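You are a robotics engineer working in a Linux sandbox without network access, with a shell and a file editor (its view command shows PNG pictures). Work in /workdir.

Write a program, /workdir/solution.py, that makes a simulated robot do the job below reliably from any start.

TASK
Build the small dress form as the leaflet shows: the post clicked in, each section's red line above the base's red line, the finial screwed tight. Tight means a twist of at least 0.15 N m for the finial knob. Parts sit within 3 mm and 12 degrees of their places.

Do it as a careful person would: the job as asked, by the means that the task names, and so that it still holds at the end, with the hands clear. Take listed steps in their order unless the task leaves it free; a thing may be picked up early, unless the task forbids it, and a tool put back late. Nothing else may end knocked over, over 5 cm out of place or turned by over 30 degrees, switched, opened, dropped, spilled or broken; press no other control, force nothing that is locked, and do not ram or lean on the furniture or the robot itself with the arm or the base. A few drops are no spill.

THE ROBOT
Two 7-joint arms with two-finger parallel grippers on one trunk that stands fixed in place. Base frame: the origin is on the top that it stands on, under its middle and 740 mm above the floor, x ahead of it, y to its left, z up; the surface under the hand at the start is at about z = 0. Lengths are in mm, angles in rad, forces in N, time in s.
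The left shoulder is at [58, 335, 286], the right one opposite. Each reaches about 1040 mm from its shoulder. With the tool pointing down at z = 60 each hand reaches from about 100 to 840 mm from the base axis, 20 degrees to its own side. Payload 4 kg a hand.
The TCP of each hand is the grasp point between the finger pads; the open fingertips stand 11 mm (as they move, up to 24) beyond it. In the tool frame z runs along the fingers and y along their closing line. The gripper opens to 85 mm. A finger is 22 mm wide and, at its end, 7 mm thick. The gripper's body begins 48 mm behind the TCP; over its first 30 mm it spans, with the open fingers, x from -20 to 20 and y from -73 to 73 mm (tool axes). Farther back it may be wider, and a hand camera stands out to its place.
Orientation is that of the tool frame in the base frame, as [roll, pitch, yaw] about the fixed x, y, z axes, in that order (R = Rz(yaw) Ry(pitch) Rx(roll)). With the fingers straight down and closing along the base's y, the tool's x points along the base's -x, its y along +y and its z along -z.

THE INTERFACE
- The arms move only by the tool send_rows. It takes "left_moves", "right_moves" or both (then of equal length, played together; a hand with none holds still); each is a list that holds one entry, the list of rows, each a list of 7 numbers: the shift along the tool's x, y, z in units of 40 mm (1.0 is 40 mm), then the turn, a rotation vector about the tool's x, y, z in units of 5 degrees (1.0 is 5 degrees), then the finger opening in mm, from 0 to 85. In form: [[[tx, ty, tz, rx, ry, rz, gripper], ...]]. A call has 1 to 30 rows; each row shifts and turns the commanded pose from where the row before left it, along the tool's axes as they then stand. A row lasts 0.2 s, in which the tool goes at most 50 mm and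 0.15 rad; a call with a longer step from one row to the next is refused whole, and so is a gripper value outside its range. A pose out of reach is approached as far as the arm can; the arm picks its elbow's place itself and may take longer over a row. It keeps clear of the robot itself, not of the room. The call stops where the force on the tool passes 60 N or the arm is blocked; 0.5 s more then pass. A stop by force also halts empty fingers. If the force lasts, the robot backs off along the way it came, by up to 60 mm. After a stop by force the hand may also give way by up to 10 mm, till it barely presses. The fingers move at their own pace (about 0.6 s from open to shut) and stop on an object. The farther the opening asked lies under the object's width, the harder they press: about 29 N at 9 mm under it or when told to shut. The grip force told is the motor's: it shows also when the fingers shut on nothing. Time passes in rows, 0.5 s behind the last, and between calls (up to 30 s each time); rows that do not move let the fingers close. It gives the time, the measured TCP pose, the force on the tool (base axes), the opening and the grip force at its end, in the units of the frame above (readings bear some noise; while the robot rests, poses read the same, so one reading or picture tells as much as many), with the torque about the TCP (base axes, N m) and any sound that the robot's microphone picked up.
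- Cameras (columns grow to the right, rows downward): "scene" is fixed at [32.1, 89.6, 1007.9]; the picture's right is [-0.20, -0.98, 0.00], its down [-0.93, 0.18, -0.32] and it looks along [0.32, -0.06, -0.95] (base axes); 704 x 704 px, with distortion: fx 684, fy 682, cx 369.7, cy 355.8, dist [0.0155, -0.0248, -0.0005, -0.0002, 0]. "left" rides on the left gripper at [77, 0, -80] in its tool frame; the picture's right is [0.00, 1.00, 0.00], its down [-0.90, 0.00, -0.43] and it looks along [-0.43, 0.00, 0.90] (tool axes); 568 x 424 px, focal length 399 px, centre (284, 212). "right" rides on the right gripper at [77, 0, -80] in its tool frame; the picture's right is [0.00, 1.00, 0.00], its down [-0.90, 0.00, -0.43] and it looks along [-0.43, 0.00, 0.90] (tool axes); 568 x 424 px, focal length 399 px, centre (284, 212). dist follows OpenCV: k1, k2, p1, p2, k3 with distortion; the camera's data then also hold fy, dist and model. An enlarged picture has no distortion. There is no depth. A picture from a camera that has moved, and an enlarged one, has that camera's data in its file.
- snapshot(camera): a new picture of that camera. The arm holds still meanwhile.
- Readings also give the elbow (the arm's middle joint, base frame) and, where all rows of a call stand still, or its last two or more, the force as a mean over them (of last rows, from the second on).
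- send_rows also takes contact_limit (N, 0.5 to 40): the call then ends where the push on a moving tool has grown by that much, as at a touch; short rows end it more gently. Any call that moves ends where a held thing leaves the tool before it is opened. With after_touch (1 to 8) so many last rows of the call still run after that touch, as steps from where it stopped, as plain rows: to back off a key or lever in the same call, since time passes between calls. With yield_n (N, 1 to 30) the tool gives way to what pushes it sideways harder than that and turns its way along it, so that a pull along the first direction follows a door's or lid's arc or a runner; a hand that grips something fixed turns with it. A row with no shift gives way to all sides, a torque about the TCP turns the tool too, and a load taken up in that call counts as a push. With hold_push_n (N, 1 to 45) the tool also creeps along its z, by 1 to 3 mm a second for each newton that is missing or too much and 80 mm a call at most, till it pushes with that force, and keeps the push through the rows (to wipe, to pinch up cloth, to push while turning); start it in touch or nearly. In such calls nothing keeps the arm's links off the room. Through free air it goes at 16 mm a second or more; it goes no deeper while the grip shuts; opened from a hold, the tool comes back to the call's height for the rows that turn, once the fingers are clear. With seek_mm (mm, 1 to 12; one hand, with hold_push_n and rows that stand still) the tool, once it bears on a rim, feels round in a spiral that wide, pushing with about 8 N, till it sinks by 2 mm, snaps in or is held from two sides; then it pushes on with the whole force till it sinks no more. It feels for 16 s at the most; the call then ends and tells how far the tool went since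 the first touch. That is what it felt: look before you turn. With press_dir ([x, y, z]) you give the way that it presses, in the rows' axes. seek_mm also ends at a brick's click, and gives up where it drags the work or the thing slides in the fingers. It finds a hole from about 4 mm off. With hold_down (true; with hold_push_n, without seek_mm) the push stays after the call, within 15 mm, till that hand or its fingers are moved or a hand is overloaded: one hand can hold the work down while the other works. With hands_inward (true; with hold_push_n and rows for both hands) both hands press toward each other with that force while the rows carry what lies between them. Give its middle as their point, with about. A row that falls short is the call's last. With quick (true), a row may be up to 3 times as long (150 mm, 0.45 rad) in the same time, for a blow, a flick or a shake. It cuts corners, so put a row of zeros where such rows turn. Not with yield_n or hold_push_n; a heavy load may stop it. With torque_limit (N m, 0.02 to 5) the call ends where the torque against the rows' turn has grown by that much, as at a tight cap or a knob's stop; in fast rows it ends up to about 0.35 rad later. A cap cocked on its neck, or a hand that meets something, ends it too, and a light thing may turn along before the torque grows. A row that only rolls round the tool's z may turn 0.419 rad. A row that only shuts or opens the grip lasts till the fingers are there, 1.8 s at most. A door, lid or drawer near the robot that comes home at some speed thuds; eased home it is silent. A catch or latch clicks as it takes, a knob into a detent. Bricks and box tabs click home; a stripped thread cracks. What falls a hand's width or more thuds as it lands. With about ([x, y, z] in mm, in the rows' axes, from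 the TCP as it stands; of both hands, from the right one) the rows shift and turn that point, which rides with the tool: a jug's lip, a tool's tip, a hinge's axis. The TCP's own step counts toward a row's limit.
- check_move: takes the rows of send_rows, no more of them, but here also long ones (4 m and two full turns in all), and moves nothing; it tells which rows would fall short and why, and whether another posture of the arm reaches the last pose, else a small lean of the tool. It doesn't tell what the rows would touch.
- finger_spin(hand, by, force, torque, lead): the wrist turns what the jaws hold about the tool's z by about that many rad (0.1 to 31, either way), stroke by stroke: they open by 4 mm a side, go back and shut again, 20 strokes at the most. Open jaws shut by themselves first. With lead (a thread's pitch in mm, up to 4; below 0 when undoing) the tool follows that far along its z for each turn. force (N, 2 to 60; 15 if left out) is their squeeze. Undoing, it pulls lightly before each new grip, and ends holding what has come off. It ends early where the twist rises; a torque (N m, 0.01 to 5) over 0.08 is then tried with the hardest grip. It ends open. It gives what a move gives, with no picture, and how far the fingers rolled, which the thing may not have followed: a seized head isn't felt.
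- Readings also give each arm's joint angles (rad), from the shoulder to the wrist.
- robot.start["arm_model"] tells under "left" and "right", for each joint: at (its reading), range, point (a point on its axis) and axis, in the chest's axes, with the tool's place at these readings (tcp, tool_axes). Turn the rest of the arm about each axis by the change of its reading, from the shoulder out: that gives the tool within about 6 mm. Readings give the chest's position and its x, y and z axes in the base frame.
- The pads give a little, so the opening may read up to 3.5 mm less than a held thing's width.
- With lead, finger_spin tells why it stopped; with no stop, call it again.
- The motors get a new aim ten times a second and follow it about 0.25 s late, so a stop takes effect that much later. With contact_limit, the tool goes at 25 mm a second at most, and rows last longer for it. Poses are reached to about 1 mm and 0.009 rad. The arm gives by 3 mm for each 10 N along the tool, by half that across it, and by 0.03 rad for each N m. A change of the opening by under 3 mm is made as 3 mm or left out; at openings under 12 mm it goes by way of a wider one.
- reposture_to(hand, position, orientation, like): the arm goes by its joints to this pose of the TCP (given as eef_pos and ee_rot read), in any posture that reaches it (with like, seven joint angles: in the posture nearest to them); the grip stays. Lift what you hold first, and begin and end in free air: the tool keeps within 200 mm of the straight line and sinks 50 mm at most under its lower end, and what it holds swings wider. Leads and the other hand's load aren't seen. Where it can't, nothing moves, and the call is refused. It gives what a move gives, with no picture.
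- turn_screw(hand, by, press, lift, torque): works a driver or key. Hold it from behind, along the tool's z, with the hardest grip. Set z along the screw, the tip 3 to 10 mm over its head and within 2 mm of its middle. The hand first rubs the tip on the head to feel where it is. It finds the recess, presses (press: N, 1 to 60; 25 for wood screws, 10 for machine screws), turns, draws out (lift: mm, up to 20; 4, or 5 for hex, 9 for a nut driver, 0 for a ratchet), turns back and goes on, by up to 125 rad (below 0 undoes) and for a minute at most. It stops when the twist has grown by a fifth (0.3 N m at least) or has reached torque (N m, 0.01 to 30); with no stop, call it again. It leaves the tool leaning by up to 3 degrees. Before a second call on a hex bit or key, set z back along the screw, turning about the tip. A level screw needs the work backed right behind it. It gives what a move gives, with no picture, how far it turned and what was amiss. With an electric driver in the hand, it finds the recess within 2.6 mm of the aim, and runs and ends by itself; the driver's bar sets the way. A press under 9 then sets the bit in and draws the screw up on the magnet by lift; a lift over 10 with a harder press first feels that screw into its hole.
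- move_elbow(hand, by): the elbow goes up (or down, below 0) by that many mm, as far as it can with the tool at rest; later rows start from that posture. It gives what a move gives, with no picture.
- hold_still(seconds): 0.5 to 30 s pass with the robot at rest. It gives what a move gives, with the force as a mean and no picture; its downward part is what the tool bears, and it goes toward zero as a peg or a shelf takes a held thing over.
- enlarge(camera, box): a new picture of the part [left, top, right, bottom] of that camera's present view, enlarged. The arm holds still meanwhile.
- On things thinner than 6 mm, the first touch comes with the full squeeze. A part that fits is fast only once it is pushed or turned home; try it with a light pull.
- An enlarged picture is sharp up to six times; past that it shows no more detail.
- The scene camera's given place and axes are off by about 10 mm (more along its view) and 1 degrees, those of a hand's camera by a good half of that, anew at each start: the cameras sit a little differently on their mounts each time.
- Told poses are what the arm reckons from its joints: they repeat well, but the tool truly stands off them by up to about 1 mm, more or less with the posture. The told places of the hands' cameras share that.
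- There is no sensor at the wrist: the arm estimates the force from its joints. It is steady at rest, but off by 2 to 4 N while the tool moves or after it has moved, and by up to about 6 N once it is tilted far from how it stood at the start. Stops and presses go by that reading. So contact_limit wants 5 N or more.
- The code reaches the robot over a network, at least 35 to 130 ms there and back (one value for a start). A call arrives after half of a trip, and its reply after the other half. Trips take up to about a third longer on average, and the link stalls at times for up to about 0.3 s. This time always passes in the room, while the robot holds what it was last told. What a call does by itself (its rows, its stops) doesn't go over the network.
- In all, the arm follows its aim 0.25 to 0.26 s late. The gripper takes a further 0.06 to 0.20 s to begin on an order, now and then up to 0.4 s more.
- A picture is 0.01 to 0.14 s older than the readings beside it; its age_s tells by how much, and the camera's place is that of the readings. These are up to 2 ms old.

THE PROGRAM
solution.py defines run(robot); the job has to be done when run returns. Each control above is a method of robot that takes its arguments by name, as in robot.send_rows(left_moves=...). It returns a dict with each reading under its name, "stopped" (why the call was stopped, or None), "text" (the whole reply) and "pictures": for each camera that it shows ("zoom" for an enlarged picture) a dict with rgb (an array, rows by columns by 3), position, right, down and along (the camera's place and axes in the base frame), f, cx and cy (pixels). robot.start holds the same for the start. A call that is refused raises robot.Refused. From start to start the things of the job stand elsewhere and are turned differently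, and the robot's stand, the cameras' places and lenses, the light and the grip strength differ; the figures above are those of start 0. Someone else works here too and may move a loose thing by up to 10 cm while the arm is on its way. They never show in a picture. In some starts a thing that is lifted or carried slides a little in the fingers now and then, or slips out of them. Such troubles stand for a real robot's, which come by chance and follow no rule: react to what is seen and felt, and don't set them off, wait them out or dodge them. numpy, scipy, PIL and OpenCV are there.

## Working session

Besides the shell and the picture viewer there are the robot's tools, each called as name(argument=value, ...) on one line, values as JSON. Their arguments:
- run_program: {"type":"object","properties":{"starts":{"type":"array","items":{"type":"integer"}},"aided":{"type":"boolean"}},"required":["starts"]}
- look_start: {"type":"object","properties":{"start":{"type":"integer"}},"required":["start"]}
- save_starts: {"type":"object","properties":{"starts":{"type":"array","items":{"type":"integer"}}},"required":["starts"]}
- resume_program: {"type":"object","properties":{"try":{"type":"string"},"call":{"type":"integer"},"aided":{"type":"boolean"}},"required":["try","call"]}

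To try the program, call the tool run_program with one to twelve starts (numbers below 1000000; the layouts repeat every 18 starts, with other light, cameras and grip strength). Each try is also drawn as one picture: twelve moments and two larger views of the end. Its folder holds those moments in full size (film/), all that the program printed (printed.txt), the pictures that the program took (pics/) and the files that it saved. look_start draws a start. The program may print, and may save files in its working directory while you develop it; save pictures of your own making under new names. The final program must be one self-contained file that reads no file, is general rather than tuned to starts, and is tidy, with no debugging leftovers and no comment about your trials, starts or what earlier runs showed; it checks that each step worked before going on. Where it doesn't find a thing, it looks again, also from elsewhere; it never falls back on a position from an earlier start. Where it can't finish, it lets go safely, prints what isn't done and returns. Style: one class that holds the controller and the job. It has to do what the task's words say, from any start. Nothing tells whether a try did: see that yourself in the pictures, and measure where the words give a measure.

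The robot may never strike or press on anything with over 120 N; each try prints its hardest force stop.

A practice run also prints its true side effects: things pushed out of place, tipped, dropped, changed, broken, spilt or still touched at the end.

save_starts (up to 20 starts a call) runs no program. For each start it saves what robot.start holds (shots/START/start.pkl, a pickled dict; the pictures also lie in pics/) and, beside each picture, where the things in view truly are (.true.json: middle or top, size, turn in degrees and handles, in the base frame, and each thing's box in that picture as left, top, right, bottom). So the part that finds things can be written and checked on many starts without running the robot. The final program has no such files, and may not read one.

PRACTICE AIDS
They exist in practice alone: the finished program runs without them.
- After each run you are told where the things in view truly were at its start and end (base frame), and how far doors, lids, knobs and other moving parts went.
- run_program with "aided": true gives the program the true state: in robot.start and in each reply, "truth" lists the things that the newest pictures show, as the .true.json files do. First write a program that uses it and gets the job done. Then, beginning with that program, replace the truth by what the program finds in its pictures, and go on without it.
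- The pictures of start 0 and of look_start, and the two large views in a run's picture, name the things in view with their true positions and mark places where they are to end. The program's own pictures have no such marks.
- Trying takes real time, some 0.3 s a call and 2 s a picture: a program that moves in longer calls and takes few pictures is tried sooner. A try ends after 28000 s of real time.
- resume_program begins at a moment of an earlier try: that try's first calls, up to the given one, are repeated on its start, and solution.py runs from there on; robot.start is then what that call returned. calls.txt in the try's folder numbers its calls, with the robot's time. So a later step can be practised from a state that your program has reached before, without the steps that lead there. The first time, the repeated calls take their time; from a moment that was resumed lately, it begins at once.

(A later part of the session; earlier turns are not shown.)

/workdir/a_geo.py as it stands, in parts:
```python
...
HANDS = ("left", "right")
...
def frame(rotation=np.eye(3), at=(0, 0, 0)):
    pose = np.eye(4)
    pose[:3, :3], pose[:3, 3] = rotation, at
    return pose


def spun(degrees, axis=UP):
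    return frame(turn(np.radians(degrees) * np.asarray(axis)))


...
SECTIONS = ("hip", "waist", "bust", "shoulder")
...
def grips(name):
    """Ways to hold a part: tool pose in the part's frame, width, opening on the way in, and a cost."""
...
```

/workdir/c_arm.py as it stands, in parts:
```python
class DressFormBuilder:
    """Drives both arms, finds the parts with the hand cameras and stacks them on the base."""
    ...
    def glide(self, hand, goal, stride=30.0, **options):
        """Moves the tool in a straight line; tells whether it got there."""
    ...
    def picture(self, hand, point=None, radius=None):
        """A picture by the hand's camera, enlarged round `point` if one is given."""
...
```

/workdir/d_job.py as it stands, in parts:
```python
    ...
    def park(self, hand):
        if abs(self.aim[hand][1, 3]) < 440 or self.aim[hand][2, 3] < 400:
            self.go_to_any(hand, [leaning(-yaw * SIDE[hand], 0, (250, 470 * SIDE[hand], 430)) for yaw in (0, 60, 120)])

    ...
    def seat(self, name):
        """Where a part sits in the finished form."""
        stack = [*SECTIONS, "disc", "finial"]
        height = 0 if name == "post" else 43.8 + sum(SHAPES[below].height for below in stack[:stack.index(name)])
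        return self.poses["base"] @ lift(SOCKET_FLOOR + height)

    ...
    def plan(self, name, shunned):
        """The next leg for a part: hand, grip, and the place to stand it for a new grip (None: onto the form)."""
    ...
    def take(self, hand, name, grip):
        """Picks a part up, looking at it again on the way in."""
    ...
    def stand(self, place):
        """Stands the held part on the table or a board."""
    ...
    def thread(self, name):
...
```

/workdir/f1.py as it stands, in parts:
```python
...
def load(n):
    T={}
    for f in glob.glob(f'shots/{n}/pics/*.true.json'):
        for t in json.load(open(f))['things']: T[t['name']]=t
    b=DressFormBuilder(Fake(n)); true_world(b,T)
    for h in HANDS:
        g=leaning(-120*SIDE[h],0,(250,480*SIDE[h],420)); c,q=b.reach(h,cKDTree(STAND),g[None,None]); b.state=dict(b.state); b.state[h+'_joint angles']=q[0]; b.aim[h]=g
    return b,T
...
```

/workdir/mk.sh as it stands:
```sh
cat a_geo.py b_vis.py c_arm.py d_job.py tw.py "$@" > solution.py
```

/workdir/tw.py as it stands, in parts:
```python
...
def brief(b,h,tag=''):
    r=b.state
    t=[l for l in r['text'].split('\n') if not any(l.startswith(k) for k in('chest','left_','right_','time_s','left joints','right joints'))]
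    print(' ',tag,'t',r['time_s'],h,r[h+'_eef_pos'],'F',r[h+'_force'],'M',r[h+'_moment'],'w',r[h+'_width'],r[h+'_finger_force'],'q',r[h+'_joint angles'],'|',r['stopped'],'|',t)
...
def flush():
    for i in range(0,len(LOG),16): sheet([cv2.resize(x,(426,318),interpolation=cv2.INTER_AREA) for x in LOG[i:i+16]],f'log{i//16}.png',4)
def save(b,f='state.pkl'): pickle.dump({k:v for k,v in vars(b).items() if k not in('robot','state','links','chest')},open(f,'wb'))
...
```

```bash
cd /workdir && cut -c1-330 runs/010_start0/printed.txt | sed -n 1,140p; sed -n 225,268p runs/010_start0/calls.txt
```

```text
plan hip 3.78 0.78 left y0 L-30 16,29 None
   fit 0 hip 0.75 [246.89 355.4   31.02] tilt 12.6 yaw 27.1
   fit 1 hip 0.61 [247.37 355.41  31.12] tilt 12.7 yaw 26.9
   fit 2 hip 0.75 [247.37 355.16  31.  ] tilt 12.7 yaw 26.9
  at t 137.7 left [259.6, 362.1, 39.7] F [1.5, -0.2, 1.2] M [0.29, 0.08, -0.16] w 81.2 0.1 q [-0.286, 0.572, 0.087, 2.361, -0.318, 0.552, 0.236] | None | []
  shut t 139.2 left [259.8, 362.0, 40.5] F [-1.1, -0.4, 0.5] M [0.11, -0.07, -0.23] w 50.4 28.0 q [-0.29, 0.569, 0.086, 2.363, -0.319, 0.55, 0.237] | None | []
  up t 141.4 left [259.6, 361.8, 100.2] F [-0.5, 0.3, -3.2] M [-0.02, -0.03, -0.03] w 50.4 27.1 q [-0.239, 0.38, 0.14, 2.32, -0.236, 0.775, 0.141] | None | []
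   fit 3 hip 0.45 [246.93 355.01  90.62] tilt 13.6 yaw 27.4
   in hand moved [ 0.78  0.35 -0.35  0.13 -0.9   0.48]
True
   fit 4 hip 0.48 [397.24   8.67 301.36] tilt 1.1 yaw 89.3
   in hand moved [-0.26  0.23 -0.22  0.75  0.83  0.29]
   fit 5 tip 0.58 [397.39   9.71 132.16] tilt 0.0 yaw 89.1
   fit 6 tip 0.58 [397.39   9.71 132.16] tilt 0.0 yaw 89.1
   post off [ 0.57 -0.17  0.16 -0.    0.    0.  ]
  over t 157.4 left [397.9, 25.3, 286.3] F [1.5, 0.9, -2.9] M [-0.07, 0.13, -0.19] w 50.4 27.4 q [0.435, 0.22, 0.031, 1.82, -0.602, 0.979, -1.628] | None | []
  down t 160.8 left [397.5, 25.6, 268.8] F [-1.1, -0.1, -4.2] M [0.0, -0.11, -0.04] w 50.4 26.6 q [0.431, 0.237, 0.024, 1.862, -0.625, 0.925, -1.585] | stopped in row 14 (left hand): the force on the tool changed by as much as was asked; the commanded pose now lies on the row's line, as far along as the tool got | ["stopped in r
   height over seat 185.28048042288094 entry 200.2
  press t 168.1 left [395.9, 25.8, 236.3] F [0.0, -0.7, -0.3] M [0.28, -0.04, -0.07] w 50.4 26.8 q [0.382, 0.276, -0.005, 1.958, -0.745, 0.82, -1.422] | stopped in row 3 (left hand): it sank and bears again, or is held from two sides; the commanded pose is now the measured one | ['the left tool went since the first touch: [-1.9,
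  slid t 169.4 left [395.6, 25.7, 236.0] F [-0.4, 1.1, -1.6] M [-0.09, -0.12, -0.04] w 50.4 26.7 q [0.379, 0.276, -0.007, 1.963, -0.752, 0.817, -1.412] | stopped in row 3 (left hand): the force on the tool changed by as much as was asked; the commanded pose now lies on the row's line, as far along as the tool got | ["stopped in 
  seated t 171.4 left [395.7, 25.5, 233.0] F [-0.7, 1.2, -0.8] M [-0.01, -0.09, -0.07] w 50.4 27.0 q [0.379, 0.281, -0.009, 1.967, -0.757, 0.81, -1.403] | stopped in row 7 (left hand): the force on the tool changed by as much as was asked; the commanded pose now lies on the row's line, as far along as the tool got | ["stopped in
   height over seat 150.2285750925953
plan waist 2.62 0.57 left y180 L0 0,29 [412. 220.   9.]
   fit 7 waist 0.48 [416.13 218.55  31.56] tilt 0.9 yaw -106.4
   fit 8 waist 0.47 [416.23 218.65  31.64] tilt 1.0 yaw -106.5
   fit 9 waist 0.44 [416.31 218.31  31.59] tilt 0.9 yaw -106.5
  at t 189.3 left [416.7, 218.6, 37.2] F [0.9, 0.7, -0.7] M [-0.07, 0.2, -0.02] w 73.7 0.1 q [0.368, 0.6, 0.096, 2.115, -0.14, 0.415, -1.438] | None | []
  shut t 190.9 left [416.6, 217.5, 37.6] F [-0.7, 1.6, 0.4] M [-0.24, -0.06, -0.09] w 42.0 26.5 q [0.372, 0.599, 0.096, 2.117, -0.14, 0.414, -1.44] | None | []
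  up t 192.7 left [416.3, 218.4, 97.9] F [-0.6, 1.0, -1.4] M [-0.09, -0.12, -0.02] w 42.0 27.5 q [0.403, 0.457, 0.14, 2.065, -0.11, 0.613, -1.464] | None | []
   fit 10 waist 0.41 [417.49 217.23  91.3 ] tilt 2.2 yaw -105.7
   in hand moved [ 0.91  2.3  -0.7   1.41 -0.29  1.19]
True
   fit 11 waist 0.4 [411.89 220.19  91.54] tilt 0.4 yaw 91.6
   in hand moved [ 0.57  0.26 -0.51  0.19 -0.2   1.43]
  stood t 207.9 left [413.8, 218.8, 38.5] F [0.6, 1.3, 1.0] M [-0.03, -0.08, -0.06] w 42.0 27.0 q [0.201, 0.599, -0.138, 2.129, 0.202, 0.394, 1.114] | stopped in row 10 (left hand): the force on the tool changed by as much as was asked; the commanded pose now lies on the row's line, as far along as the tool got | ["stopped in ro
plan waist 1.02 0.79 left y0 L-45 0,29 None
   fit 12 waist 0.64 [413.94 215.41  31.94] tilt 0.4 yaw 90.3
   fit 13 waist 0.59 [413.89 215.07  31.83] tilt 0.2 yaw 89.5
   fit 14 waist 0.57 [413.98 214.82  31.81] tilt 0.3 yaw 89.8
  at t 226.5 left [414.8, 215.6, 37.9] F [-0.3, 0.1, -0.5] M [0.12, -0.04, -0.08] w 72.8 0.0 q [-0.503, 0.871, -0.304, 2.115, -0.937, 0.649, -0.401] | None | []
  shut t 228.1 left [414.6, 215.2, 38.2] F [-0.8, 0.1, 2.8] M [0.24, 0.02, -0.11] w 41.1 28.2 q [-0.499, 0.869, -0.3, 2.114, -0.934, 0.653, -0.407] | None | []
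  up t 229.7 left [414.6, 214.7, 97.8] F [0.8, -0.3, -2.0] M [0.23, 0.17, -0.27] w 41.1 28.3 q [-0.476, 0.7, -0.272, 2.115, -0.873, 0.784, -0.55] | None | []
   fit 15 waist 0.65 [412.2  213.86  92.34] tilt 1.5 yaw 91.0
   in hand moved [-1.19  1.84  0.53 -0.71  1.83  1.35]
True
   fit 16 waist 0.56 [396.18   8.65 301.8 ] tilt 0.2 yaw 88.6
   in hand moved [ 0.07  0.3   0.07  0.09  0.12 -0.17]
   fit 17 tip 0.47 [397.04   8.36 131.81] tilt 0.0 yaw 88.9
   fit 18 tip 0.47 [397.04   8.36 131.81] tilt 0.0 yaw 88.9
   post off [-0.71  0.27 -0.19  0.   -0.    0.  ]
  over t 242.3 left [399.6, 8.7, 284.2] F [0.4, 0.0, 0.2] M [0.51, -0.02, -0.12] w 41.1 28.7 q [0.038, 0.29, -0.332, 1.908, -0.833, 0.904, -1.361] | None | []
  down t 244.0 left [399.5, 8.6, 282.6] F [1.7, -0.5, -1.1] M [0.18, 0.09, -0.3] w 41.1 28.0 q [0.038, 0.293, -0.332, 1.911, -0.834, 0.901, -1.358] | stopped in row 5 (left hand): the force on the tool changed by as much as was asked; the commanded pose now lies on the row's line, as far along as the tool got | ["stopped in row 
   height over seat 155.58556340927726 entry 155.2
  press t 255.9 left [397.6, 8.1, 202.9] F [-0.4, -0.2, -0.8] M [0.16, -0.07, -0.07] w 41.1 28.4 q [0.003, 0.447, -0.382, 2.061, -1.03, 0.689, -1.058] | None | ['the left tool went since the first touch: [-1.4, -0.7, -58.8]']
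  slid t 260.1 left [397.4, 7.1, 132.5] F [0.8, 2.3, -0.6] M [0.09, -0.06, -0.12] w 46.4 29.2 q [0.0, 0.618, -0.426, 2.105, -1.155, 0.522, -0.827] | None | []
  seated t 262.6 left [397.5, 7.1, 127.8] F [1.4, 0.2, -2.0] M [-0.36, 0.2, -0.08] w 46.4 28.9 q [-0.009, 0.637, -0.435, 2.108, -1.173, 0.515, -0.796] | stopped in row 9 (left hand): the force on the tool changed by as much as was asked; the commanded pose now lies on the row's line, as far along as the tool got | ["stopped in r
   height over seat 0.7981353459146305
plan bust 0.69 0.53 left y0 L-45 0,29 None
   fit 19 bust 0.72 [288.96 232.93  30.01] tilt 0.3 yaw 60.0
   fit 20 bust 0.65 [289.03 233.08  30.12] tilt 0.3 yaw 59.7
   fit 21 bust 0.58 [288.95 233.08  30.24] tilt 0.6 yaw 59.0
  at t 277.2 left [289.1, 234.2, 38.1] F [1.4, 0.0, -1.4] M [0.17, 0.32, -0.17] w 80.7 0.1 q [-0.524, 0.871, -0.361, 2.175, -0.408, 0.726, -0.438] | None | []
  shut t 278.9 left [289.4, 234.4, 38.2] F [0.1, 0.9, 3.3] M [0.08, -0.05, 0.02] w 49.3 28.6 q [-0.522, 0.871, -0.36, 2.173, -0.407, 0.73, -0.438] | None | []
  up t 280.4 left [289.0, 234.4, 97.8] F [-0.1, -1.3, -2.1] M [0.27, 0.08, -0.18] w 49.3 28.0 q [-0.531, 0.698, -0.374, 2.171, -0.415, 0.892, -0.499] | None | []
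   fit 22 bust 0.56 [288.22 233.42  89.83] tilt 0.7 yaw 59.0
   in hand moved [-0.53  0.15 -0.19  0.07  0.11 -0.23]
True
   fit 23 bust 0.47 [396.83   8.53 299.78] tilt 0.3 yaw 88.6
   in hand moved [-0.13  0.04 -0.03 -0.13 -0.01 -0.05]
   fit 24 tip 0.56 [397.17   9.14 131.87] tilt 0.0 yaw 88.9
   fit 25 tip 0.56 [397.17   9.14 131.87] tilt 0.0 yaw 88.9
   post off [ 0.04  0.13 -0.13 -0.   -0.    0.  ]
  over t 292.5 left [397.3, 10.0, 286.3] F [0.9, 1.1, -2.7] M [0.05, -0.01, -0.23] w 48.8 26.6 q [-0.103, 0.288, -0.485, 1.955, -0.86, 0.841, -1.34] | None | []
  down t 294.4 left [397.5, 10.3, 282.6] F [0.2, 0.9, -1.4] M [-0.04, 0.09, -0.23] w 48.8 26.7 q [-0.101, 0.293, -0.485, 1.962, -0.864, 0.831, -1.33] | stopped in row 6 (left hand): the force on the tool changed by as much as was asked; the commanded pose now lies on the row's line, as far along as the tool got | ["stopped in ro
   height over seat 109.71468459959709 entry 110.19999999999999
  press t 301.6 left [400.4, 11.5, 255.3] F [1.1, 0.7, 1.1] M [0.06, -0.03, -0.05] w 48.8 26.9 q [-0.11, 0.353, -0.492, 2.004, -0.913, 0.764, -1.227] | stopped in row 3 (left hand): it sank and bears again, or is held from two sides; the commanded pose is now the measured one | ['the left tool went since the first touch: [3.0, 1
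  slid t 304.4 left [400.0, 9.7, 220.6] F [0.5, -2.8, -8.8] M [-0.04, -0.26, -0.16] w 53.7 29.0 q [-0.105, 0.424, -0.511, 2.058, -0.979, 0.66, -1.11] | stopped in row 11 (left hand): the force on the tool changed by as much as was asked; the commanded pose now lies on the row's line, as far along as the tool got | ["stopped in r
  seated t 306.3 left [400.0, 9.7, 220.7] F [-0.5, -2.3, -2.4] M [-0.11, -0.29, -0.12] w 53.7 28.9 q [-0.105, 0.424, -0.511, 2.058, -0.981, 0.66, -1.105] | stopped in row 7 (left hand): the force on the tool changed by as much as was asked; the commanded pose now lies on the row's line, as far along as the tool got | ["stopped i
   height over seat 47.819915376594
plan shoulder 0.54 0.38 left y0 L0 0,60 None
   fit 26 shoulder 0.68 [490.15 341.38  30.26] tilt 12.9 yaw 112.6
   fit 27 shoulder 0.55 [489.94 341.65  30.72] tilt 12.8 yaw 112.8
   fit 28 shoulder 0.62 [489.79 341.48  30.26] tilt 12.7 yaw 113.1
  at t 320.3 left [497.7, 340.4, 65.4] F [-0.9, 1.0, 1.3] M [-0.02, -0.19, 0.12] w 52.4 0.0 q [-0.161, 0.768, -0.232, 1.618, 0.197, 1.0, -2.136] | None | []
  shut t 321.5 left [497.9, 340.4, 65.6] F [0.1, 0.8, 1.4] M [0.01, -0.14, 0.08] w 22.9 28.9 q [-0.161, 0.768, -0.232, 1.618, 0.197, 1.0, -2.136] | None | []
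  up t 323.2 left [497.6, 340.4, 125.9] F [-1.9, -0.5, -0.3] M [0.2, -0.32, -0.09] w 22.9 28.4 q [-0.161, 0.675, -0.236, 1.562, 0.164, 1.152, -2.11] | None | []
   fit 29 shoulder 0.34 [490.08 339.91  88.08] tilt 14.0 yaw 113.3
   in hand moved [-1.61 -0.48 -2.63  1.23  0.06  0.15]
False
   fit 30 shoulder 0.37 [395.89  10.97 301.7 ] tilt 2.1 yaw 88.6
   in hand moved [ 0.96  1.69 -1.81  1.68  1.19 -0.58]
   fit 31 tip 0.15 [398.04  10.23 132.12] tilt 0.0 yaw 88.8
   fit 32 tip 0.15 [398.04  10.23 132.12] tilt 0.0 yaw 88.8
   post off [ 1.12 -0.7   0.12  0.    0.   -0.  ]
  over t 333.1 left [396.2, 9.2, 321.3] F [-0.2, 1.8, -0.2] M [-0.11, -0.06, 0.07] w 22.4 28.6 q [0.634, 0.374, -0.241, 1.363, 0.143, 1.401, -2.435] | None | []
  down t 335.0 left [395.7, 9.3, 317.9] F [0.3, 0.8, 0.1] M [0.0, 0.01, -0.03] w 22.4 28.9 q [0.635, 0.374, -0.239, 1.372, 0.143, 1.391, -2.436] | stopped in row 7 (left hand): the force on the tool changed by as much as was asked; the commanded pose now lies on the row's line, as far along as the tool got | ["stopped in row 7 (
   height over seat 67.59391434131462 entry 68.19999999999999
  press t 346.0 left [395.9, 9.2, 255.3] F [0.2, 1.4, 4.1] M [-0.03, 0.0, -0.09] w 27.3 28.6 q [0.606, 0.417, -0.237, 1.515, 0.115, 1.208, -2.384] | None | ['the left tool went since the first touch: [0.0, 0.1, -62.6]']
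  seated t 348.0 left [395.5, 8.3, 253.9] F [0.8, 0.8, 0.4] M [-0.05, -0.03, -0.03] w 27.3 28.9 q [0.632, 0.419, -0.225, 1.513, 0.136, 1.21, -2.426] | stopped in row 7 (left hand): the force on the tool changed by as much as was asked; the commanded pose now lies on the row's line, as far along as the tool got | ["stopped in row
   height over seat 3.563187114007917
plan disc 0.48 0.3 left y0 L0 0,26 None
   fit 33 disc 0.91 [ 276.07 -205.27   13.97] tilt 0.3 yaw 70.0
   fit 34 disc 0.68 [ 276.01 -205.04   14.3 ] tilt 0.7 yaw 70.0
   fit 35 disc 0.75 [ 275.87 -205.03   14.39] tilt 0.7 yaw 70.0
  at t 360.9 left [275.5, -204.4, 34.7] F [-0.7, 1.0, -0.7] M [0.06, -0.23, -0.04] w 58.1 0.1 q [1.169, 0.913, -0.051, 1.346, 0.075, 0.883, -1.946] | None | []
  shut t 362.0 left [275.7, -204.7, 35.1] F [-1.3, 0.6, 0.4] M [0.09, -0.25, -0.14] w 31.7 28.4 q [1.169, 0.913, -0.049, 1.344, 0.077, 0.883, -1.946] | None | []
  up t 363.5 left [275.2, -205.2, 95.9] F [1.1, 2.9, -0.1] M [-0.38, -0.05, 0.03] w 31.7 28.3 q [1.171, 0.826, -0.049, 1.302, 0.066, 1.011, -1.937] | None | []
   fit 36 disc 0.93 [ 275.2  -205.68   74.86] tilt 0.8 yaw 70.0
   in hand moved [-0.59  0.   -0.55  0.16  0.58  0.  ]
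True
   fit 37 disc 0.91 [396.96   9.12 284.63] tilt 0.4 yaw 74.1
   in hand moved [-0.03  0.06 -0.07  0.05  0.05  0.  ]
   fit 38 tip 0.17 [397.1    9.28 131.52] tilt 0.0 yaw 88.9
   fit 39 tip 0.17 [397.1    9.28 131.52] tilt 0.0 yaw 88.9
   post off [ 0.13  0.2  -0.48 -0.    0.   -0.  ]
  over t 374.6 left [397.9, 9.9, 283.0] F [-0.4, 0.8, 0.8] M [-0.21, -0.17, -0.06] w 31.7 28.8 q [0.515, 0.429, -0.384, 1.422, 0.176, 1.328, -1.672] | None | []
  down t 378.4 left [398.2, 9.6, 259.9] F [-0.1, -0.3, 1.9] M [0.07, -0.17, -0.1] w 31.7 28.7 q [0.52, 0.445, -0.375, 1.475, 0.182, 1.258, -1.688] | None | []
   height over seat 0.0 entry 20.19999999999999
  seated t 380.1 left [398.3, 9.5, 259.0] F [-0.9, 1.0, 0.7] M [-0.07, -0.2, -0.11] w 31.7 28.8 q [0.52, 0.447, -0.374, 1.475, 0.182, 1.258, -1.686] | stopped in row 5 (left hand): the force on the tool changed by as much as was asked; the commanded pose now lies on the row's line, as far along as the tool got | ["stopped in row
   height over seat -0.9498817677068416
plan finial 2.78 0.01 left y0 L-45 13,34 [ 348. -180.    9.]
   fit 40 finial 0.85 [ 333.28 -268.3    23.  ] tilt 93.2 yaw -29.0
   fit 41 finial 0.75 [ 333.68 -268.4    22.44] tilt 93.1 yaw -29.0
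   fit 42 finial 0.72 [ 333.49 -268.18   23.13] tilt 93.5 yaw -29.0
  at t 405.0 left [317.9, -259.5, 33.7] F [0.2, 2.7, -4.2] M [-0.36, -0.57, -0.36] w 52.4 0.1 q [1.468, 0.965, 0.028, 1.738, 1.761, 0.637, -2.557] | None | []
  shut t 406.8 left [318.1, -259.6, 34.5] F [-0.4, 2.5, -1.7] M [-0.19, -0.36, -0.32] w 26.4 28.3 q [1.466, 0.963, 0.026, 1.74, 1.761, 0.637, -2.557] | None | []
  up t 408.3 left [318.0, -259.9, 94.0] F [-0.1, 1.7, -2.0] M [-0.19, -0.36, -0.25] w 26.4 28.7 q [1.464, 0.838, 0.024, 1.744, 1.6, 0.627, -2.353] | None | []
   fit 43 finial 0.86 [ 333.3  -269.21   82.53] tilt 93.1 yaw -31.6
   in hand moved [ 0.44  0.37 -0.02  0.18 -0.01  0.  ]
True
   fit 44 finial 0.04 [ 341.39 -236.78   85.28] tilt 65.9 yaw 37.0
   in hand moved [-0.02 -0.31  0.2  -0.18  0.    0.  ]
  stood t 423.6 left [351.2, -185.4, 35.8] F [0.4, 0.1, 3.0] M [-0.1, -0.07, 0.04] w 0.0 23.2 q [0.953, 1.539, -0.665, 0.052, 0.457, 2.044, -0.363] | stopped in row 30 (left hand): the force on the tool changed by as much as was asked; the commanded pose now lies on the row's line, as far along as the tool got | ["stopped in row
plan finial 6.63 0.21 left y0 L-35 10,36 [ 364. -340.    9.]
   fit 45 finial 0.03 [ 343.76 -180.69   16.48] tilt 15.4 yaw 142.5
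   fit 46 finial 0.03 [ 343.6  -180.64   16.51] tilt 15.4 yaw 142.5
   fit 47 finial 0.03 [ 343.46 -180.59   16.59] tilt 15.4 yaw 142.5
  at t 440.8 left [349.7, -180.5, 36.4] F [0.1, -1.0, -0.3] M [0.2, -0.04, -0.01] w 52.8 0.1 q [0.873, 1.141, -0.127, 0.888, -0.147, 1.384, -0.468] | None | []
  shut t 442.0 left [349.7, -180.8, 36.9] F [-0.4, 1.2, 1.3] M [0.03, -0.09, 0.13] w 0.0 22.3 q [0.874, 1.141, -0.126, 0.887, -0.147, 1.388, -0.469] | None | []
  up t 443.5 left [349.7, -181.0, 97.3] F [0.9, 0.8, 0.1] M [-0.02, 0.08, 0.01] w 0.0 21.9 q [0.876, 1.068, -0.129, 0.845, -0.148, 1.497, -0.496] | None | []
225 378.4 s send_rows
226 380.1 s send_rows
227 381.2 s send_rows
228 383.0 s send_rows
229 383.0 s snapshot
230 393.3 s send_rows
231 396.5 s reposture_to
232 399.4 s reposture_to
233 399.4 s enlarge
234 402.1 s send_rows
235 402.1 s enlarge
236 404.1 s send_rows
237 404.2 s enlarge
238 405.0 s send_rows
239 406.8 s send_rows
240 408.3 s send_rows
241 408.4 s enlarge
242 413.5 s reposture_to
243 413.5 s enlarge
244 417.0 s send_rows
245 423.6 s send_rows
246 424.7 s send_rows
247 425.6 s send_rows
248 433.0 s send_rows
249 435.5 s reposture_to
250 435.6 s enlarge
251 438.0 s send_rows
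252 438.1 s enlarge
253 439.9 s send_rows
254 440.0 s enlarge
255 440.8 s send_rows
256 442.0 s send_rows
257 443.5 s send_rows
258 443.6 s enlarge
259 446.6 s reposture_to
260 448.4 s reposture_to
261 449.7 s reposture_to
262 449.8 s enlarge
263 452.4 s send_rows
264 459.6 s send_rows
265 466.3 s send_rows
266 467.4 s send_rows
267 468.4 s send_rows
268 478.4 s send_rows
```

View /workdir/runs/010_start0/log2.png

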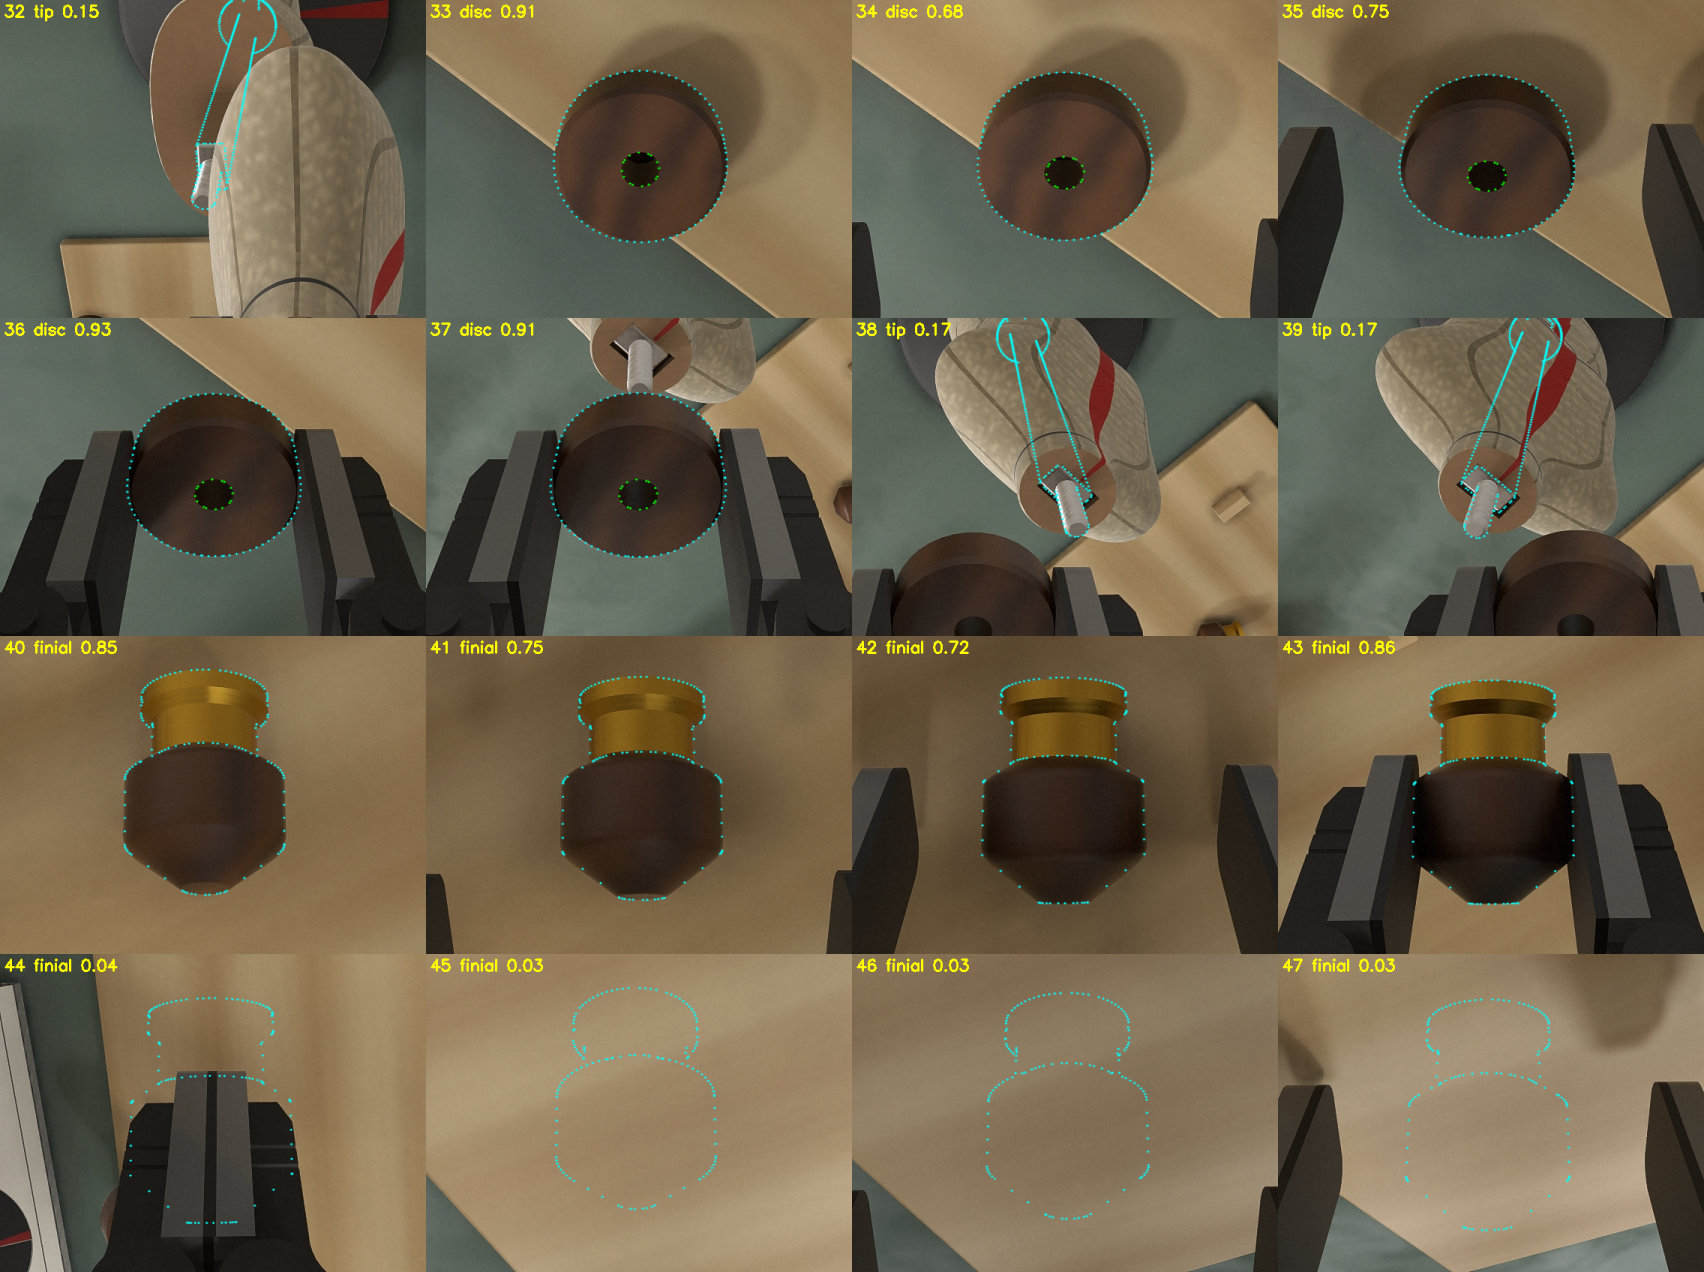

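```bash
cd /workdir && cat > e5.py <<'EOF'
def boot(robot,st='/workdir/runs/009_start0/state.pkl',n=0):
    b=DressFormBuilder(SimpleNamespace(start={**pickle.load(open(f'/workdir/shots/{n}/start.pkl','rb')),**robot.start})); b.robot=robot
    st=pickle.load(open(st,'rb')); st.pop('aim'); vars(b).update(st)
    return b
def run(robot):
    b=boot(robot); h='left'; b.opening[h]=0
    brief(b,h,'start')
    try:
        for i in range(6):
            b.glide(h,frame(at=(0,10,0))@b.aim[h]@spun(0),10); brief(b,h,'mv')
        b.picture(h)
        for i in range(6):
            b.glide(h,b.aim[h]@spun(12,(0,1,0)),10); brief(b,h,'turn')
        b.picture(h)
    finally: flush()
EOF
sh mk.sh e5.py
```

```text
(no output)
```

resume_program(try="010_start0", call=241)

```text
start 0: the program ran to its end; ended at 426 s after 14 calls; force stops 0; side effects: form finial is still touched; picture: runs/011_start0/film.png
truly, at the start (base frame, mm): dress form base middle [397.0, 10.0, 14.0], turned 89.0 degrees; hip section middle [248.0, 357.0, 31.0], turned 27.0 degrees; waist section middle [417.0, 219.0, 32.0], turned -106.0 degrees; bust section middle [292.0, 233.0, 30.0], turned 61.0 degrees; shoulder section middle [490.0, 341.0, 30.0], turned 113.0 degrees; neck disc middle [276.0, -205.0, 14.0], turned 70.0 degrees; form post middle [407.0, -278.0, 27.0], turned -1.0 degrees; finial knob middle [332.0, -269.0, 22.0], turned 151.0 degrees; torso parts board middle [363.0, 288.0, 5.0], turned -91.0 degrees; dress form leaflet middle [608.0, -21.0, 133.0], turned -87.0 degrees; blue sample shorts middle [350.0, 543.0, 31.0], its own corners (two of the hem, then the upper outer ends) [[308.0, 503.0, 1.0], [435.0, 531.0, 2.0], [400.0, 580.0, 2.0],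 [264.0, 590.0, 1.0]], the middle of its top edge [353.0, 651.0, 4.0], 23% lying open; post parts board middle [362.0, -277.0, 14.0], turned -91.0 degrees
truly, at the end (base frame, mm): dress form base middle [397.0, 10.0, 14.0], turned 89.0 degrees; hip section middle [396.0, 10.0, 77.0], turned 89.0 degrees; waist section middle [398.0, 10.0, 122.0], turned 89.0 degrees; bust section middle [400.0, 10.0, 165.0], turned 91.0 degrees; shoulder section middle [397.0, 9.0, 210.0], turned 89.0 degrees; neck disc middle [398.0, 9.0, 239.0], turned 75.0 degrees; form post middle [397.0, 10.0, 132.0], turned 89.0 degrees; finial knob middle [337.0, -209.0, 96.0], turned 140.0 degrees; post parts board middle [362.0, -277.0, 14.0], turned -91.0 degrees; dress form leaflet middle [608.0, -21.0, 133.0], turned -87.0 degrees
 [-0.24, -0.46, -0.37] w 26.8 28.7 q [1.466, 0.84, 0.028, 1.744, 1.6, 0.628, -2.354] | None | ['2.29 times; it has an f, cx and cy of its own']
  mv t 415.6 left [318.0, -250.1, 93.9] F [-0.1, 2.1, -2.0] M [-0.05, -0.43, -0.31] w 26.8 28.7 q [1.468, 0.827, 0.031, 1.78, 1.634, 0.627, -2.395] | None | []
  mv t 416.6 left [318.9, -239.5, 93.9] F [-1.7, 1.4, -3.4] M [-0.18, -0.61, -0.18] w 26.8 28.5 q [1.466, 0.815, 0.035, 1.817, 1.672, 0.623, -2.436] | None | []
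  mv t 417.5 left [318.3, -229.8, 94.6] F [2.0, 1.7, -3.4] M [-0.31, -0.29, -0.34] w 26.8 28.7 q [1.464, 0.803, 0.035, 1.852, 1.705, 0.627, -2.475] | None | []
  mv t 418.5 left [318.6, -219.9, 94.2] F [0.7, 1.1, -3.1] M [-0.07, -0.21, -0.33] w 26.8 29.2 q [1.461, 0.791, 0.033, 1.887, 1.74, 0.628, -2.517] | None | []
  mv t 419.4 left [319.1, -209.7, 94.1] F [-0.1, 1.4, -5.0] M [-0.29, -0.61, -0.3] w 26.8 28.6 q [1.456, 0.78, 0.031, 1.922, 1.778, 0.634, -2.557] | None | []
  mv t 420.1 left [319.0, -199.8, 94.3] F [-0.2, 3.5, -2.4] M [-0.36, -0.4, -0.41] w 26.8 28.7 q [1.449, 0.77, 0.028, 1.957, 1.815, 0.641, -2.597] | None | []
  turn t 421.1 left [319.2, -199.2, 94.8] F [0.1, 3.7, -3.1] M [-0.4, -0.5, -0.48] w 26.8 28.6 q [1.499, 0.883, -0.012, 2.021, 2.009, 0.948, -2.885] | None | []
  turn t 422.1 left [318.9, -199.9, 94.6] F [1.5, 4.0, -5.3] M [-0.35, -0.66, -0.68] w 26.8 29.0 q [1.545, 1.031, -0.024, 2.035, 2.079, 1.243, -3.058] | None | []
  turn t 423.2 left [318.9, -199.4, 93.5] F [2.7, 4.3, -4.5] M [-0.26, -0.56, -0.87] w 26.8 28.9 q [1.414, 1.229, -0.236, 1.979, 2.157, 1.689, -3.061] | None | []
  turn t 424.2 left [318.8, -200.4, 94.4] F [2.3, 2.9, -4.9] M [-0.28, -0.67, -0.61] w 26.8 28.5 q [1.391, 1.286, -0.269, 1.951, 2.185, 1.798, -3.061] | None | ["left hand out of reach, approached as far as the arm can: row 2 (row 2: the arm would meet the robot's body; short by 0.0 mm and 0.105 rad)"]
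  turn t 424.9 left [318.8, -200.3, 94.4] F [2.4, 2.9, -5.0] M [-0.28, -0.67, -0.62] w 26.8 28.5 q [1.391, 1.286, -0.269, 1.951, 2.185, 1.798, -3.061] | None | ["left hand out of reach, approached as far as the arm can: row 1 (row 1: the arm would meet the robot's body; short by 0.0 mm and 0.105 rad)"]
  turn t 425.7 left [318.8, -200.3, 94.5] F [2.3, 2.9, -4.9] M [-0.28, -0.66, -0.6] w 26.8 28.7 q [1.391, 1.285, -0.269, 1.951, 2.185, 1.798, -3.061] | None | ["left hand out of reach, approached as far as the arm can: row 1 (row 1: the arm would meet the robot's body; short by 0.0 mm and 0.105 rad)"]
```

```bash
cd /workdir && cat > e5.py <<'EOF'
def run(robot):
    print(robot.start['text']); print(robot.start['stopped'])
    robot.snapshot(camera='scene')
EOF
sh mk.sh e5.py
```

```text
(no output)
```

resume_program(try="010_start0", call=242)

```text
start 0: the program ran to its end; ended at 421 s after 1 calls; force stops 0; side effects: form finial is still touched; picture: runs/012_start0/film.png
truly, at the start (base frame, mm): dress form base middle [397.0, 10.0, 14.0], turned 89.0 degrees; hip section middle [248.0, 357.0, 31.0], turned 27.0 degrees; waist section middle [417.0, 219.0, 32.0], turned -106.0 degrees; bust section middle [292.0, 233.0, 30.0], turned 61.0 degrees; shoulder section middle [490.0, 341.0, 30.0], turned 113.0 degrees; neck disc middle [276.0, -205.0, 14.0], turned 70.0 degrees; form post middle [407.0, -278.0, 27.0], turned -1.0 degrees; finial knob middle [332.0, -269.0, 22.0], turned 151.0 degrees; torso parts board middle [363.0, 288.0, 5.0], turned -91.0 degrees; dress form leaflet middle [608.0, -21.0, 133.0], turned -87.0 degrees; blue sample shorts middle [350.0, 543.0, 31.0], its own corners (two of the hem, then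 the upper outer ends) [[308.0, 503.0, 1.0], [435.0, 531.0, 2.0], [400.0, 580.0, 2.0], [264.0, 590.0, 1.0]], the middle of its top edge [353.0, 651.0, 4.0], 23% lying open; post parts board middle [362.0, -277.0, 14.0], turned -91.0 degrees
truly, at the end (base frame, mm): dress form base middle [397.0, 10.0, 14.0], turned 89.0 degrees; hip section middle [396.0, 10.0, 77.0], turned 89.0 degrees; waist section middle [398.0, 10.0, 122.0], turned 89.0 degrees; bust section middle [400.0, 10.0, 165.0], turned 91.0 degrees; shoulder section middle [397.0, 9.0, 210.0], turned 89.0 degrees; neck disc middle [398.0, 9.0, 239.0], turned 75.0 degrees; form post middle [397.0, 10.0, 132.0], turned 89.0 degrees; finial knob middle [342.0, -228.0, 85.0], turned -151.0 degrees; post parts board middle [362.0, -277.0, 14.0], turned -91.0 degrees; dress form leaflet middle [608.0, -21.0, 133.0], turned -87.0 degrees
time_s: 421.0
left_eef_pos: [330.3, -219.0, 99.9]
left_ee_rot: [-2.318, -0.002, -2.094]
left_force: [0.1, 3.6, -2.7]
left_moment: [-0.44, -0.42, -0.46]
left_width: 26.8
left_finger_force: 28.9
left_joint angles: [1.443, 0.771, 0.063, 1.88, 1.726, 0.569, -0.897]
left_elbow: [101.9, 40.1, 587.0]
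right_eef_pos: [250.0, -470.0, 430.3]
right_ee_rot: [3.14, -0.002, 0.003]
right_force: [0.5, 0.6, -1.2]
right_moment: [-0.15, 0.12, -0.21]
right_width: 40.5
right_finger_force: 0.1
right_joint angles: [-0.012, -0.225, 0.454, 1.637, 0.099, 1.705, 0.471]
right_elbow: [-31.9, -335.0, 697.1]
chest position: [0.0, 0.2, 285.8]
chest axes: [[1.0, 0.0, 0.0], [0.0, 1.0, 0.0], [0.0, 0.0, 1.0]]
None
```

```bash
cd /workdir && cat > e5.py <<'EOF'
def boot(robot,st='/workdir/runs/009_start0/state.pkl',n=0):
    b=DressFormBuilder(SimpleNamespace(start={**pickle.load(open(f'/workdir/shots/{n}/start.pkl','rb')),**robot.start})); b.robot=robot
    st=pickle.load(open(st,'rb')); st.pop('aim'); vars(b).update(st)
    return b
def run(robot):
    b=boot(robot)
    b.poses['base'][:2,3]=397.3,9.1
    for n in ('post',*SECTIONS,'disc'): b.poses[n]=b.seat(n)
    b.opening['left']=58
    try:
        name='finial'
        for k in range(3):
            h,i,place=b.plan(name,[])
            b.park(HANDS[h=='left'])
            print(b.take(h,name,grips(name)[i]))
            if place is None: b.thread(name); break
            b.stand(place)
        save(b)
    finally: flush()
EOF
sh mk.sh e5.py
```

```text
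(no output)
```

resume_program(try="010_start0", call=229)

```text
start 0: the program crashed; ended at 499 s after 49 calls; force stops 0; side effects: none; picture: runs/013_start0/film.png
truly, at the start (base frame, mm): dress form base middle [397.0, 10.0, 14.0], turned 89.0 degrees; hip section middle [248.0, 357.0, 31.0], turned 27.0 degrees; waist section middle [417.0, 219.0, 32.0], turned -106.0 degrees; bust section middle [292.0, 233.0, 30.0], turned 61.0 degrees; shoulder section middle [490.0, 341.0, 30.0], turned 113.0 degrees; neck disc middle [276.0, -205.0, 14.0], turned 70.0 degrees; form post middle [407.0, -278.0, 27.0], turned -1.0 degrees; finial knob middle [332.0, -269.0, 22.0], turned 151.0 degrees; torso parts board middle [363.0, 288.0, 5.0], turned -91.0 degrees; dress form leaflet middle [608.0, -21.0, 133.0], turned -87.0 degrees; blue sample shorts middle [350.0, 543.0, 31.0], its own corners (two of the hem, then the upper outer ends) [[308.0, 503.0, 1.0], [435.0, 531.0, 2.0], [400.0, 580.0, 2.0], [264.0, 590.0, 1.0]], the middle of its top edge [353.0, 651.0, 4.0], 23% lying open; post parts board middle [362.0, -277.0, 14.0], turned -91.0 degrees
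truly, at the end (base frame, mm): dress form base middle [397.0, 10.0, 14.0], turned 89.0 degrees; hip section middle [396.0, 10.0, 77.0], turned 89.0 degrees; waist section middle [398.0, 10.0, 122.0], turned 88.0 degrees; bust section middle [400.0, 9.0, 165.0], turned 88.0 degrees; shoulder section middle [398.0, 9.0, 210.0], turned 89.0 degrees; neck disc middle [398.0, 9.0, 239.0], turned 76.0 degrees; form post middle [397.0, 10.0, 132.0], turned 89.0 degrees; finial knob middle [277.0, -190.0, 23.0], turned -172.0 degrees; dress form leaflet middle [608.0, -21.0, 133.0], turned -87.0 degrees; torso parts board middle [363.0, 288.0, 5.0], turned -91.0 degrees; post parts board middle [362.0, -277.0, 14.0], turned -91.0 degrees
413.9 left [317.5, -259.9, 34.7] F [-0.1, 2.8, -3.3] M [-0.31, -0.43, -0.48] w 26.4 28.3 q [1.478, 0.969, 0.035, 1.735, 1.747, 0.646, -2.559] | None | []
  up t 415.7 left [317.6, -259.4, 95.3] F [1.6, 0.7, -3.7] M [0.05, -0.27, -0.29] w 26.4 28.7 q [1.475, 0.841, 0.03, 1.742, 1.593, 0.639, -2.36] | None | []
   fit 3 finial 0.84 [ 333.16 -269.06   83.48] tilt 93.3 yaw -30.4
   in hand moved [ 0.81  0.56 -0.49  0.69 -0.27 -0.  ]
True
   fit 4 finial 0.85 [ 348.55 -187.45   87.01] tilt 7.2 yaw -22.0
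   in hand moved [ 0.37 -0.06 -0.04  0.28 -0.78  0.  ]
  stood t 442.5 left [340.8, -149.3, 49.4] F [0.5, 1.8, -0.1] M [-0.18, 0.1, 0.08] w 26.4 28.6 q [1.098, 1.424, 0.157, 0.278, -0.061, 2.035, 0.11] | None | []
plan finial 0.41 0.16 left y0 L0 0,36 None
   fit 5 finial 0.76 [ 338.8  -143.47   27.4 ] tilt 0.7 yaw 113.5
   fit 6 finial 0.81 [ 338.62 -143.19   26.23] tilt 0.3 yaw 113.5
   fit 7 finial 0.74 [ 338.74 -143.21   26.49] tilt 0.2 yaw 113.5
  at t 463.7 left [339.3, -143.1, 45.8] F [-0.2, 2.0, -0.5] M [-0.16, -0.07, -0.17] w 52.4 0.2 q [1.073, 0.841, 0.07, 1.464, -0.075, 0.833, 0.183] | None | []
  shut t 464.8 left [339.3, -143.1, 45.7] F [0.2, 2.4, 0.6] M [-0.24, 0.01, -0.13] w 26.4 28.5 q [1.073, 0.841, 0.07, 1.464, -0.075, 0.833, 0.183] | None | []
  up t 466.6 left [338.6, -142.7, 106.3] F [0.1, 0.2, -0.3] M [-0.02, -0.07, -0.04] w 26.4 29.2 q [1.073, 0.75, 0.07, 1.421, -0.061, 0.965, 0.173] | None | []
   fit 8 finial 0.87 [ 338.2  -142.64   87.1 ] tilt 0.2 yaw 113.5
   in hand moved [ 0.5   0.2  -0.38 -0.11 -0.27 -0.  ]
True
   fit 9 finial 0.21 [396.83   8.58 296.3 ] tilt 0.3 yaw -31.1
   in hand moved [-0.33 -0.48 -0.16  0.01 -0.04 -0.  ]
   fit 10 tip 0.11 [398.21   9.48 131.74] tilt 0.0 yaw 88.9
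   fit 11 tip 0.11 [398.21   9.48 131.74] tilt 0.0 yaw 88.9
   post off [ 0.37 -0.84 -0.26  0.    0.    0.  ]
Traceback (most recent call last):
  File "solution.py", line 883, in run
    if place is None: b.thread(name); break
                      ~~~~~~~~^^^^^^
  File "solution.py", line 779, in thread
    seat = frame(at=self.find_post(hand)) @ seat
           ~~~~~~~~~~~~~~~~~~~~~~~~~~~~~~~^~~~~~
ValueError: matmul: Input operand 1 does not have enough dimensions (has 0, gufunc core with signature (n?,k),(k,m?)->(n?,m?) requires 1)
```

```bash
cd /workdir && cut -c1-300 runs/013_start0/printed.txt | head -12; tail -52 runs/013_start0/calls.txt | tr '\n' ';'
```

```text
plan finial 2.77 0.01 left y0 L-45 13,34 [ 348. -180.    9.]
   fit 0 finial 0.85 [ 333.53 -268.47   22.98] tilt 93.2 yaw -29.0
   fit 1 finial 0.83 [ 333.49 -268.43   23.01] tilt 93.3 yaw -29.0
   fit 2 finial 0.63 [ 333.28 -268.2    23.34] tilt 93.7 yaw -29.0
  at t 412.8 left [318.2, -259.5, 34.7] F [0.7, 2.5, -3.2] M [-0.23, -0.48, -0.41] w 52.4 0.1 q [1.477, 0.967, 0.037, 1.738, 1.761, 0.641, -2.566] | None | []
  shut t 413.9 left [317.5, -259.9, 34.7] F [-0.1, 2.8, -3.3] M [-0.31, -0.43, -0.48] w 26.4 28.3 q [1.478, 0.969, 0.035, 1.735, 1.747, 0.646, -2.559] | None | []
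  up t 415.7 left [317.6, -259.4, 95.3] F [1.6, 0.7, -3.7] M [0.05, -0.27, -0.29] w 26.4 28.7 q [1.475, 0.841, 0.03, 1.742, 1.593, 0.639, -2.36] | None | []
   fit 3 finial 0.84 [ 333.16 -269.06   83.48] tilt 93.3 yaw -30.4
   in hand moved [ 0.81  0.56 -0.49  0.69 -0.27 -0.  ]
True
   fit 4 finial 0.85 [ 348.55 -187.45   87.01] tilt 7.2 yaw -22.0
   in hand moved [ 0.37 -0.06 -0.04  0.28 -0.78  0.  ]
223 380.7 s send_rows;224 380.7 s snapshot;225 384.5 s send_rows;226 386.2 s send_rows;227 387.3 s send_rows;228 389.1 s send_rows;229 389.1 s snapshot;230 401.6 s send_rows;231 404.6 s reposture_to;232 407.5 s reposture_to;233 407.6 s enlarge;234 410.0 s send_rows;235 410.1 s enlarge;236 411.9 s send_rows;237 411.9 s enlarge;238 412.8 s send_rows;239 413.9 s send_rows;240 415.7 s send_rows;241 415.7 s enlarge;242 422.2 s reposture_to;243 425.1 s reposture_to;244 427.0 s reposture_to;245 428.3 s reposture_to;246 428.4 s enlarge;247 432.3 s send_rows;248 439.0 s send_rows;249 442.5 s send_rows;250 443.8 s send_rows;251 444.5 s send_rows;252 452.2 s send_rows;253 456.5 s reposture_to;254 458.0 s reposture_to;255 458.1 s enlarge;256 460.7 s send_rows;257 460.8 s enlarge;258 462.8 s send_rows;259 462.8 s enlarge;260 463.7 s send_rows;261 464.8 s send_rows;262 466.6 s send_rows;263 466.6 s enlarge;264 469.2 s reposture_to;265 470.9 s reposture_to;266 481.5 s reposture_to;267 483.9 s reposture_to;268 486.3 s reposture_to;269 496.6 s reposture_to;270 496.6 s enlarge;271 497.6 s send_rows;272 497.7 s enlarge;273 499.1 s send_rows;274 499.1 s enlarge;
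```

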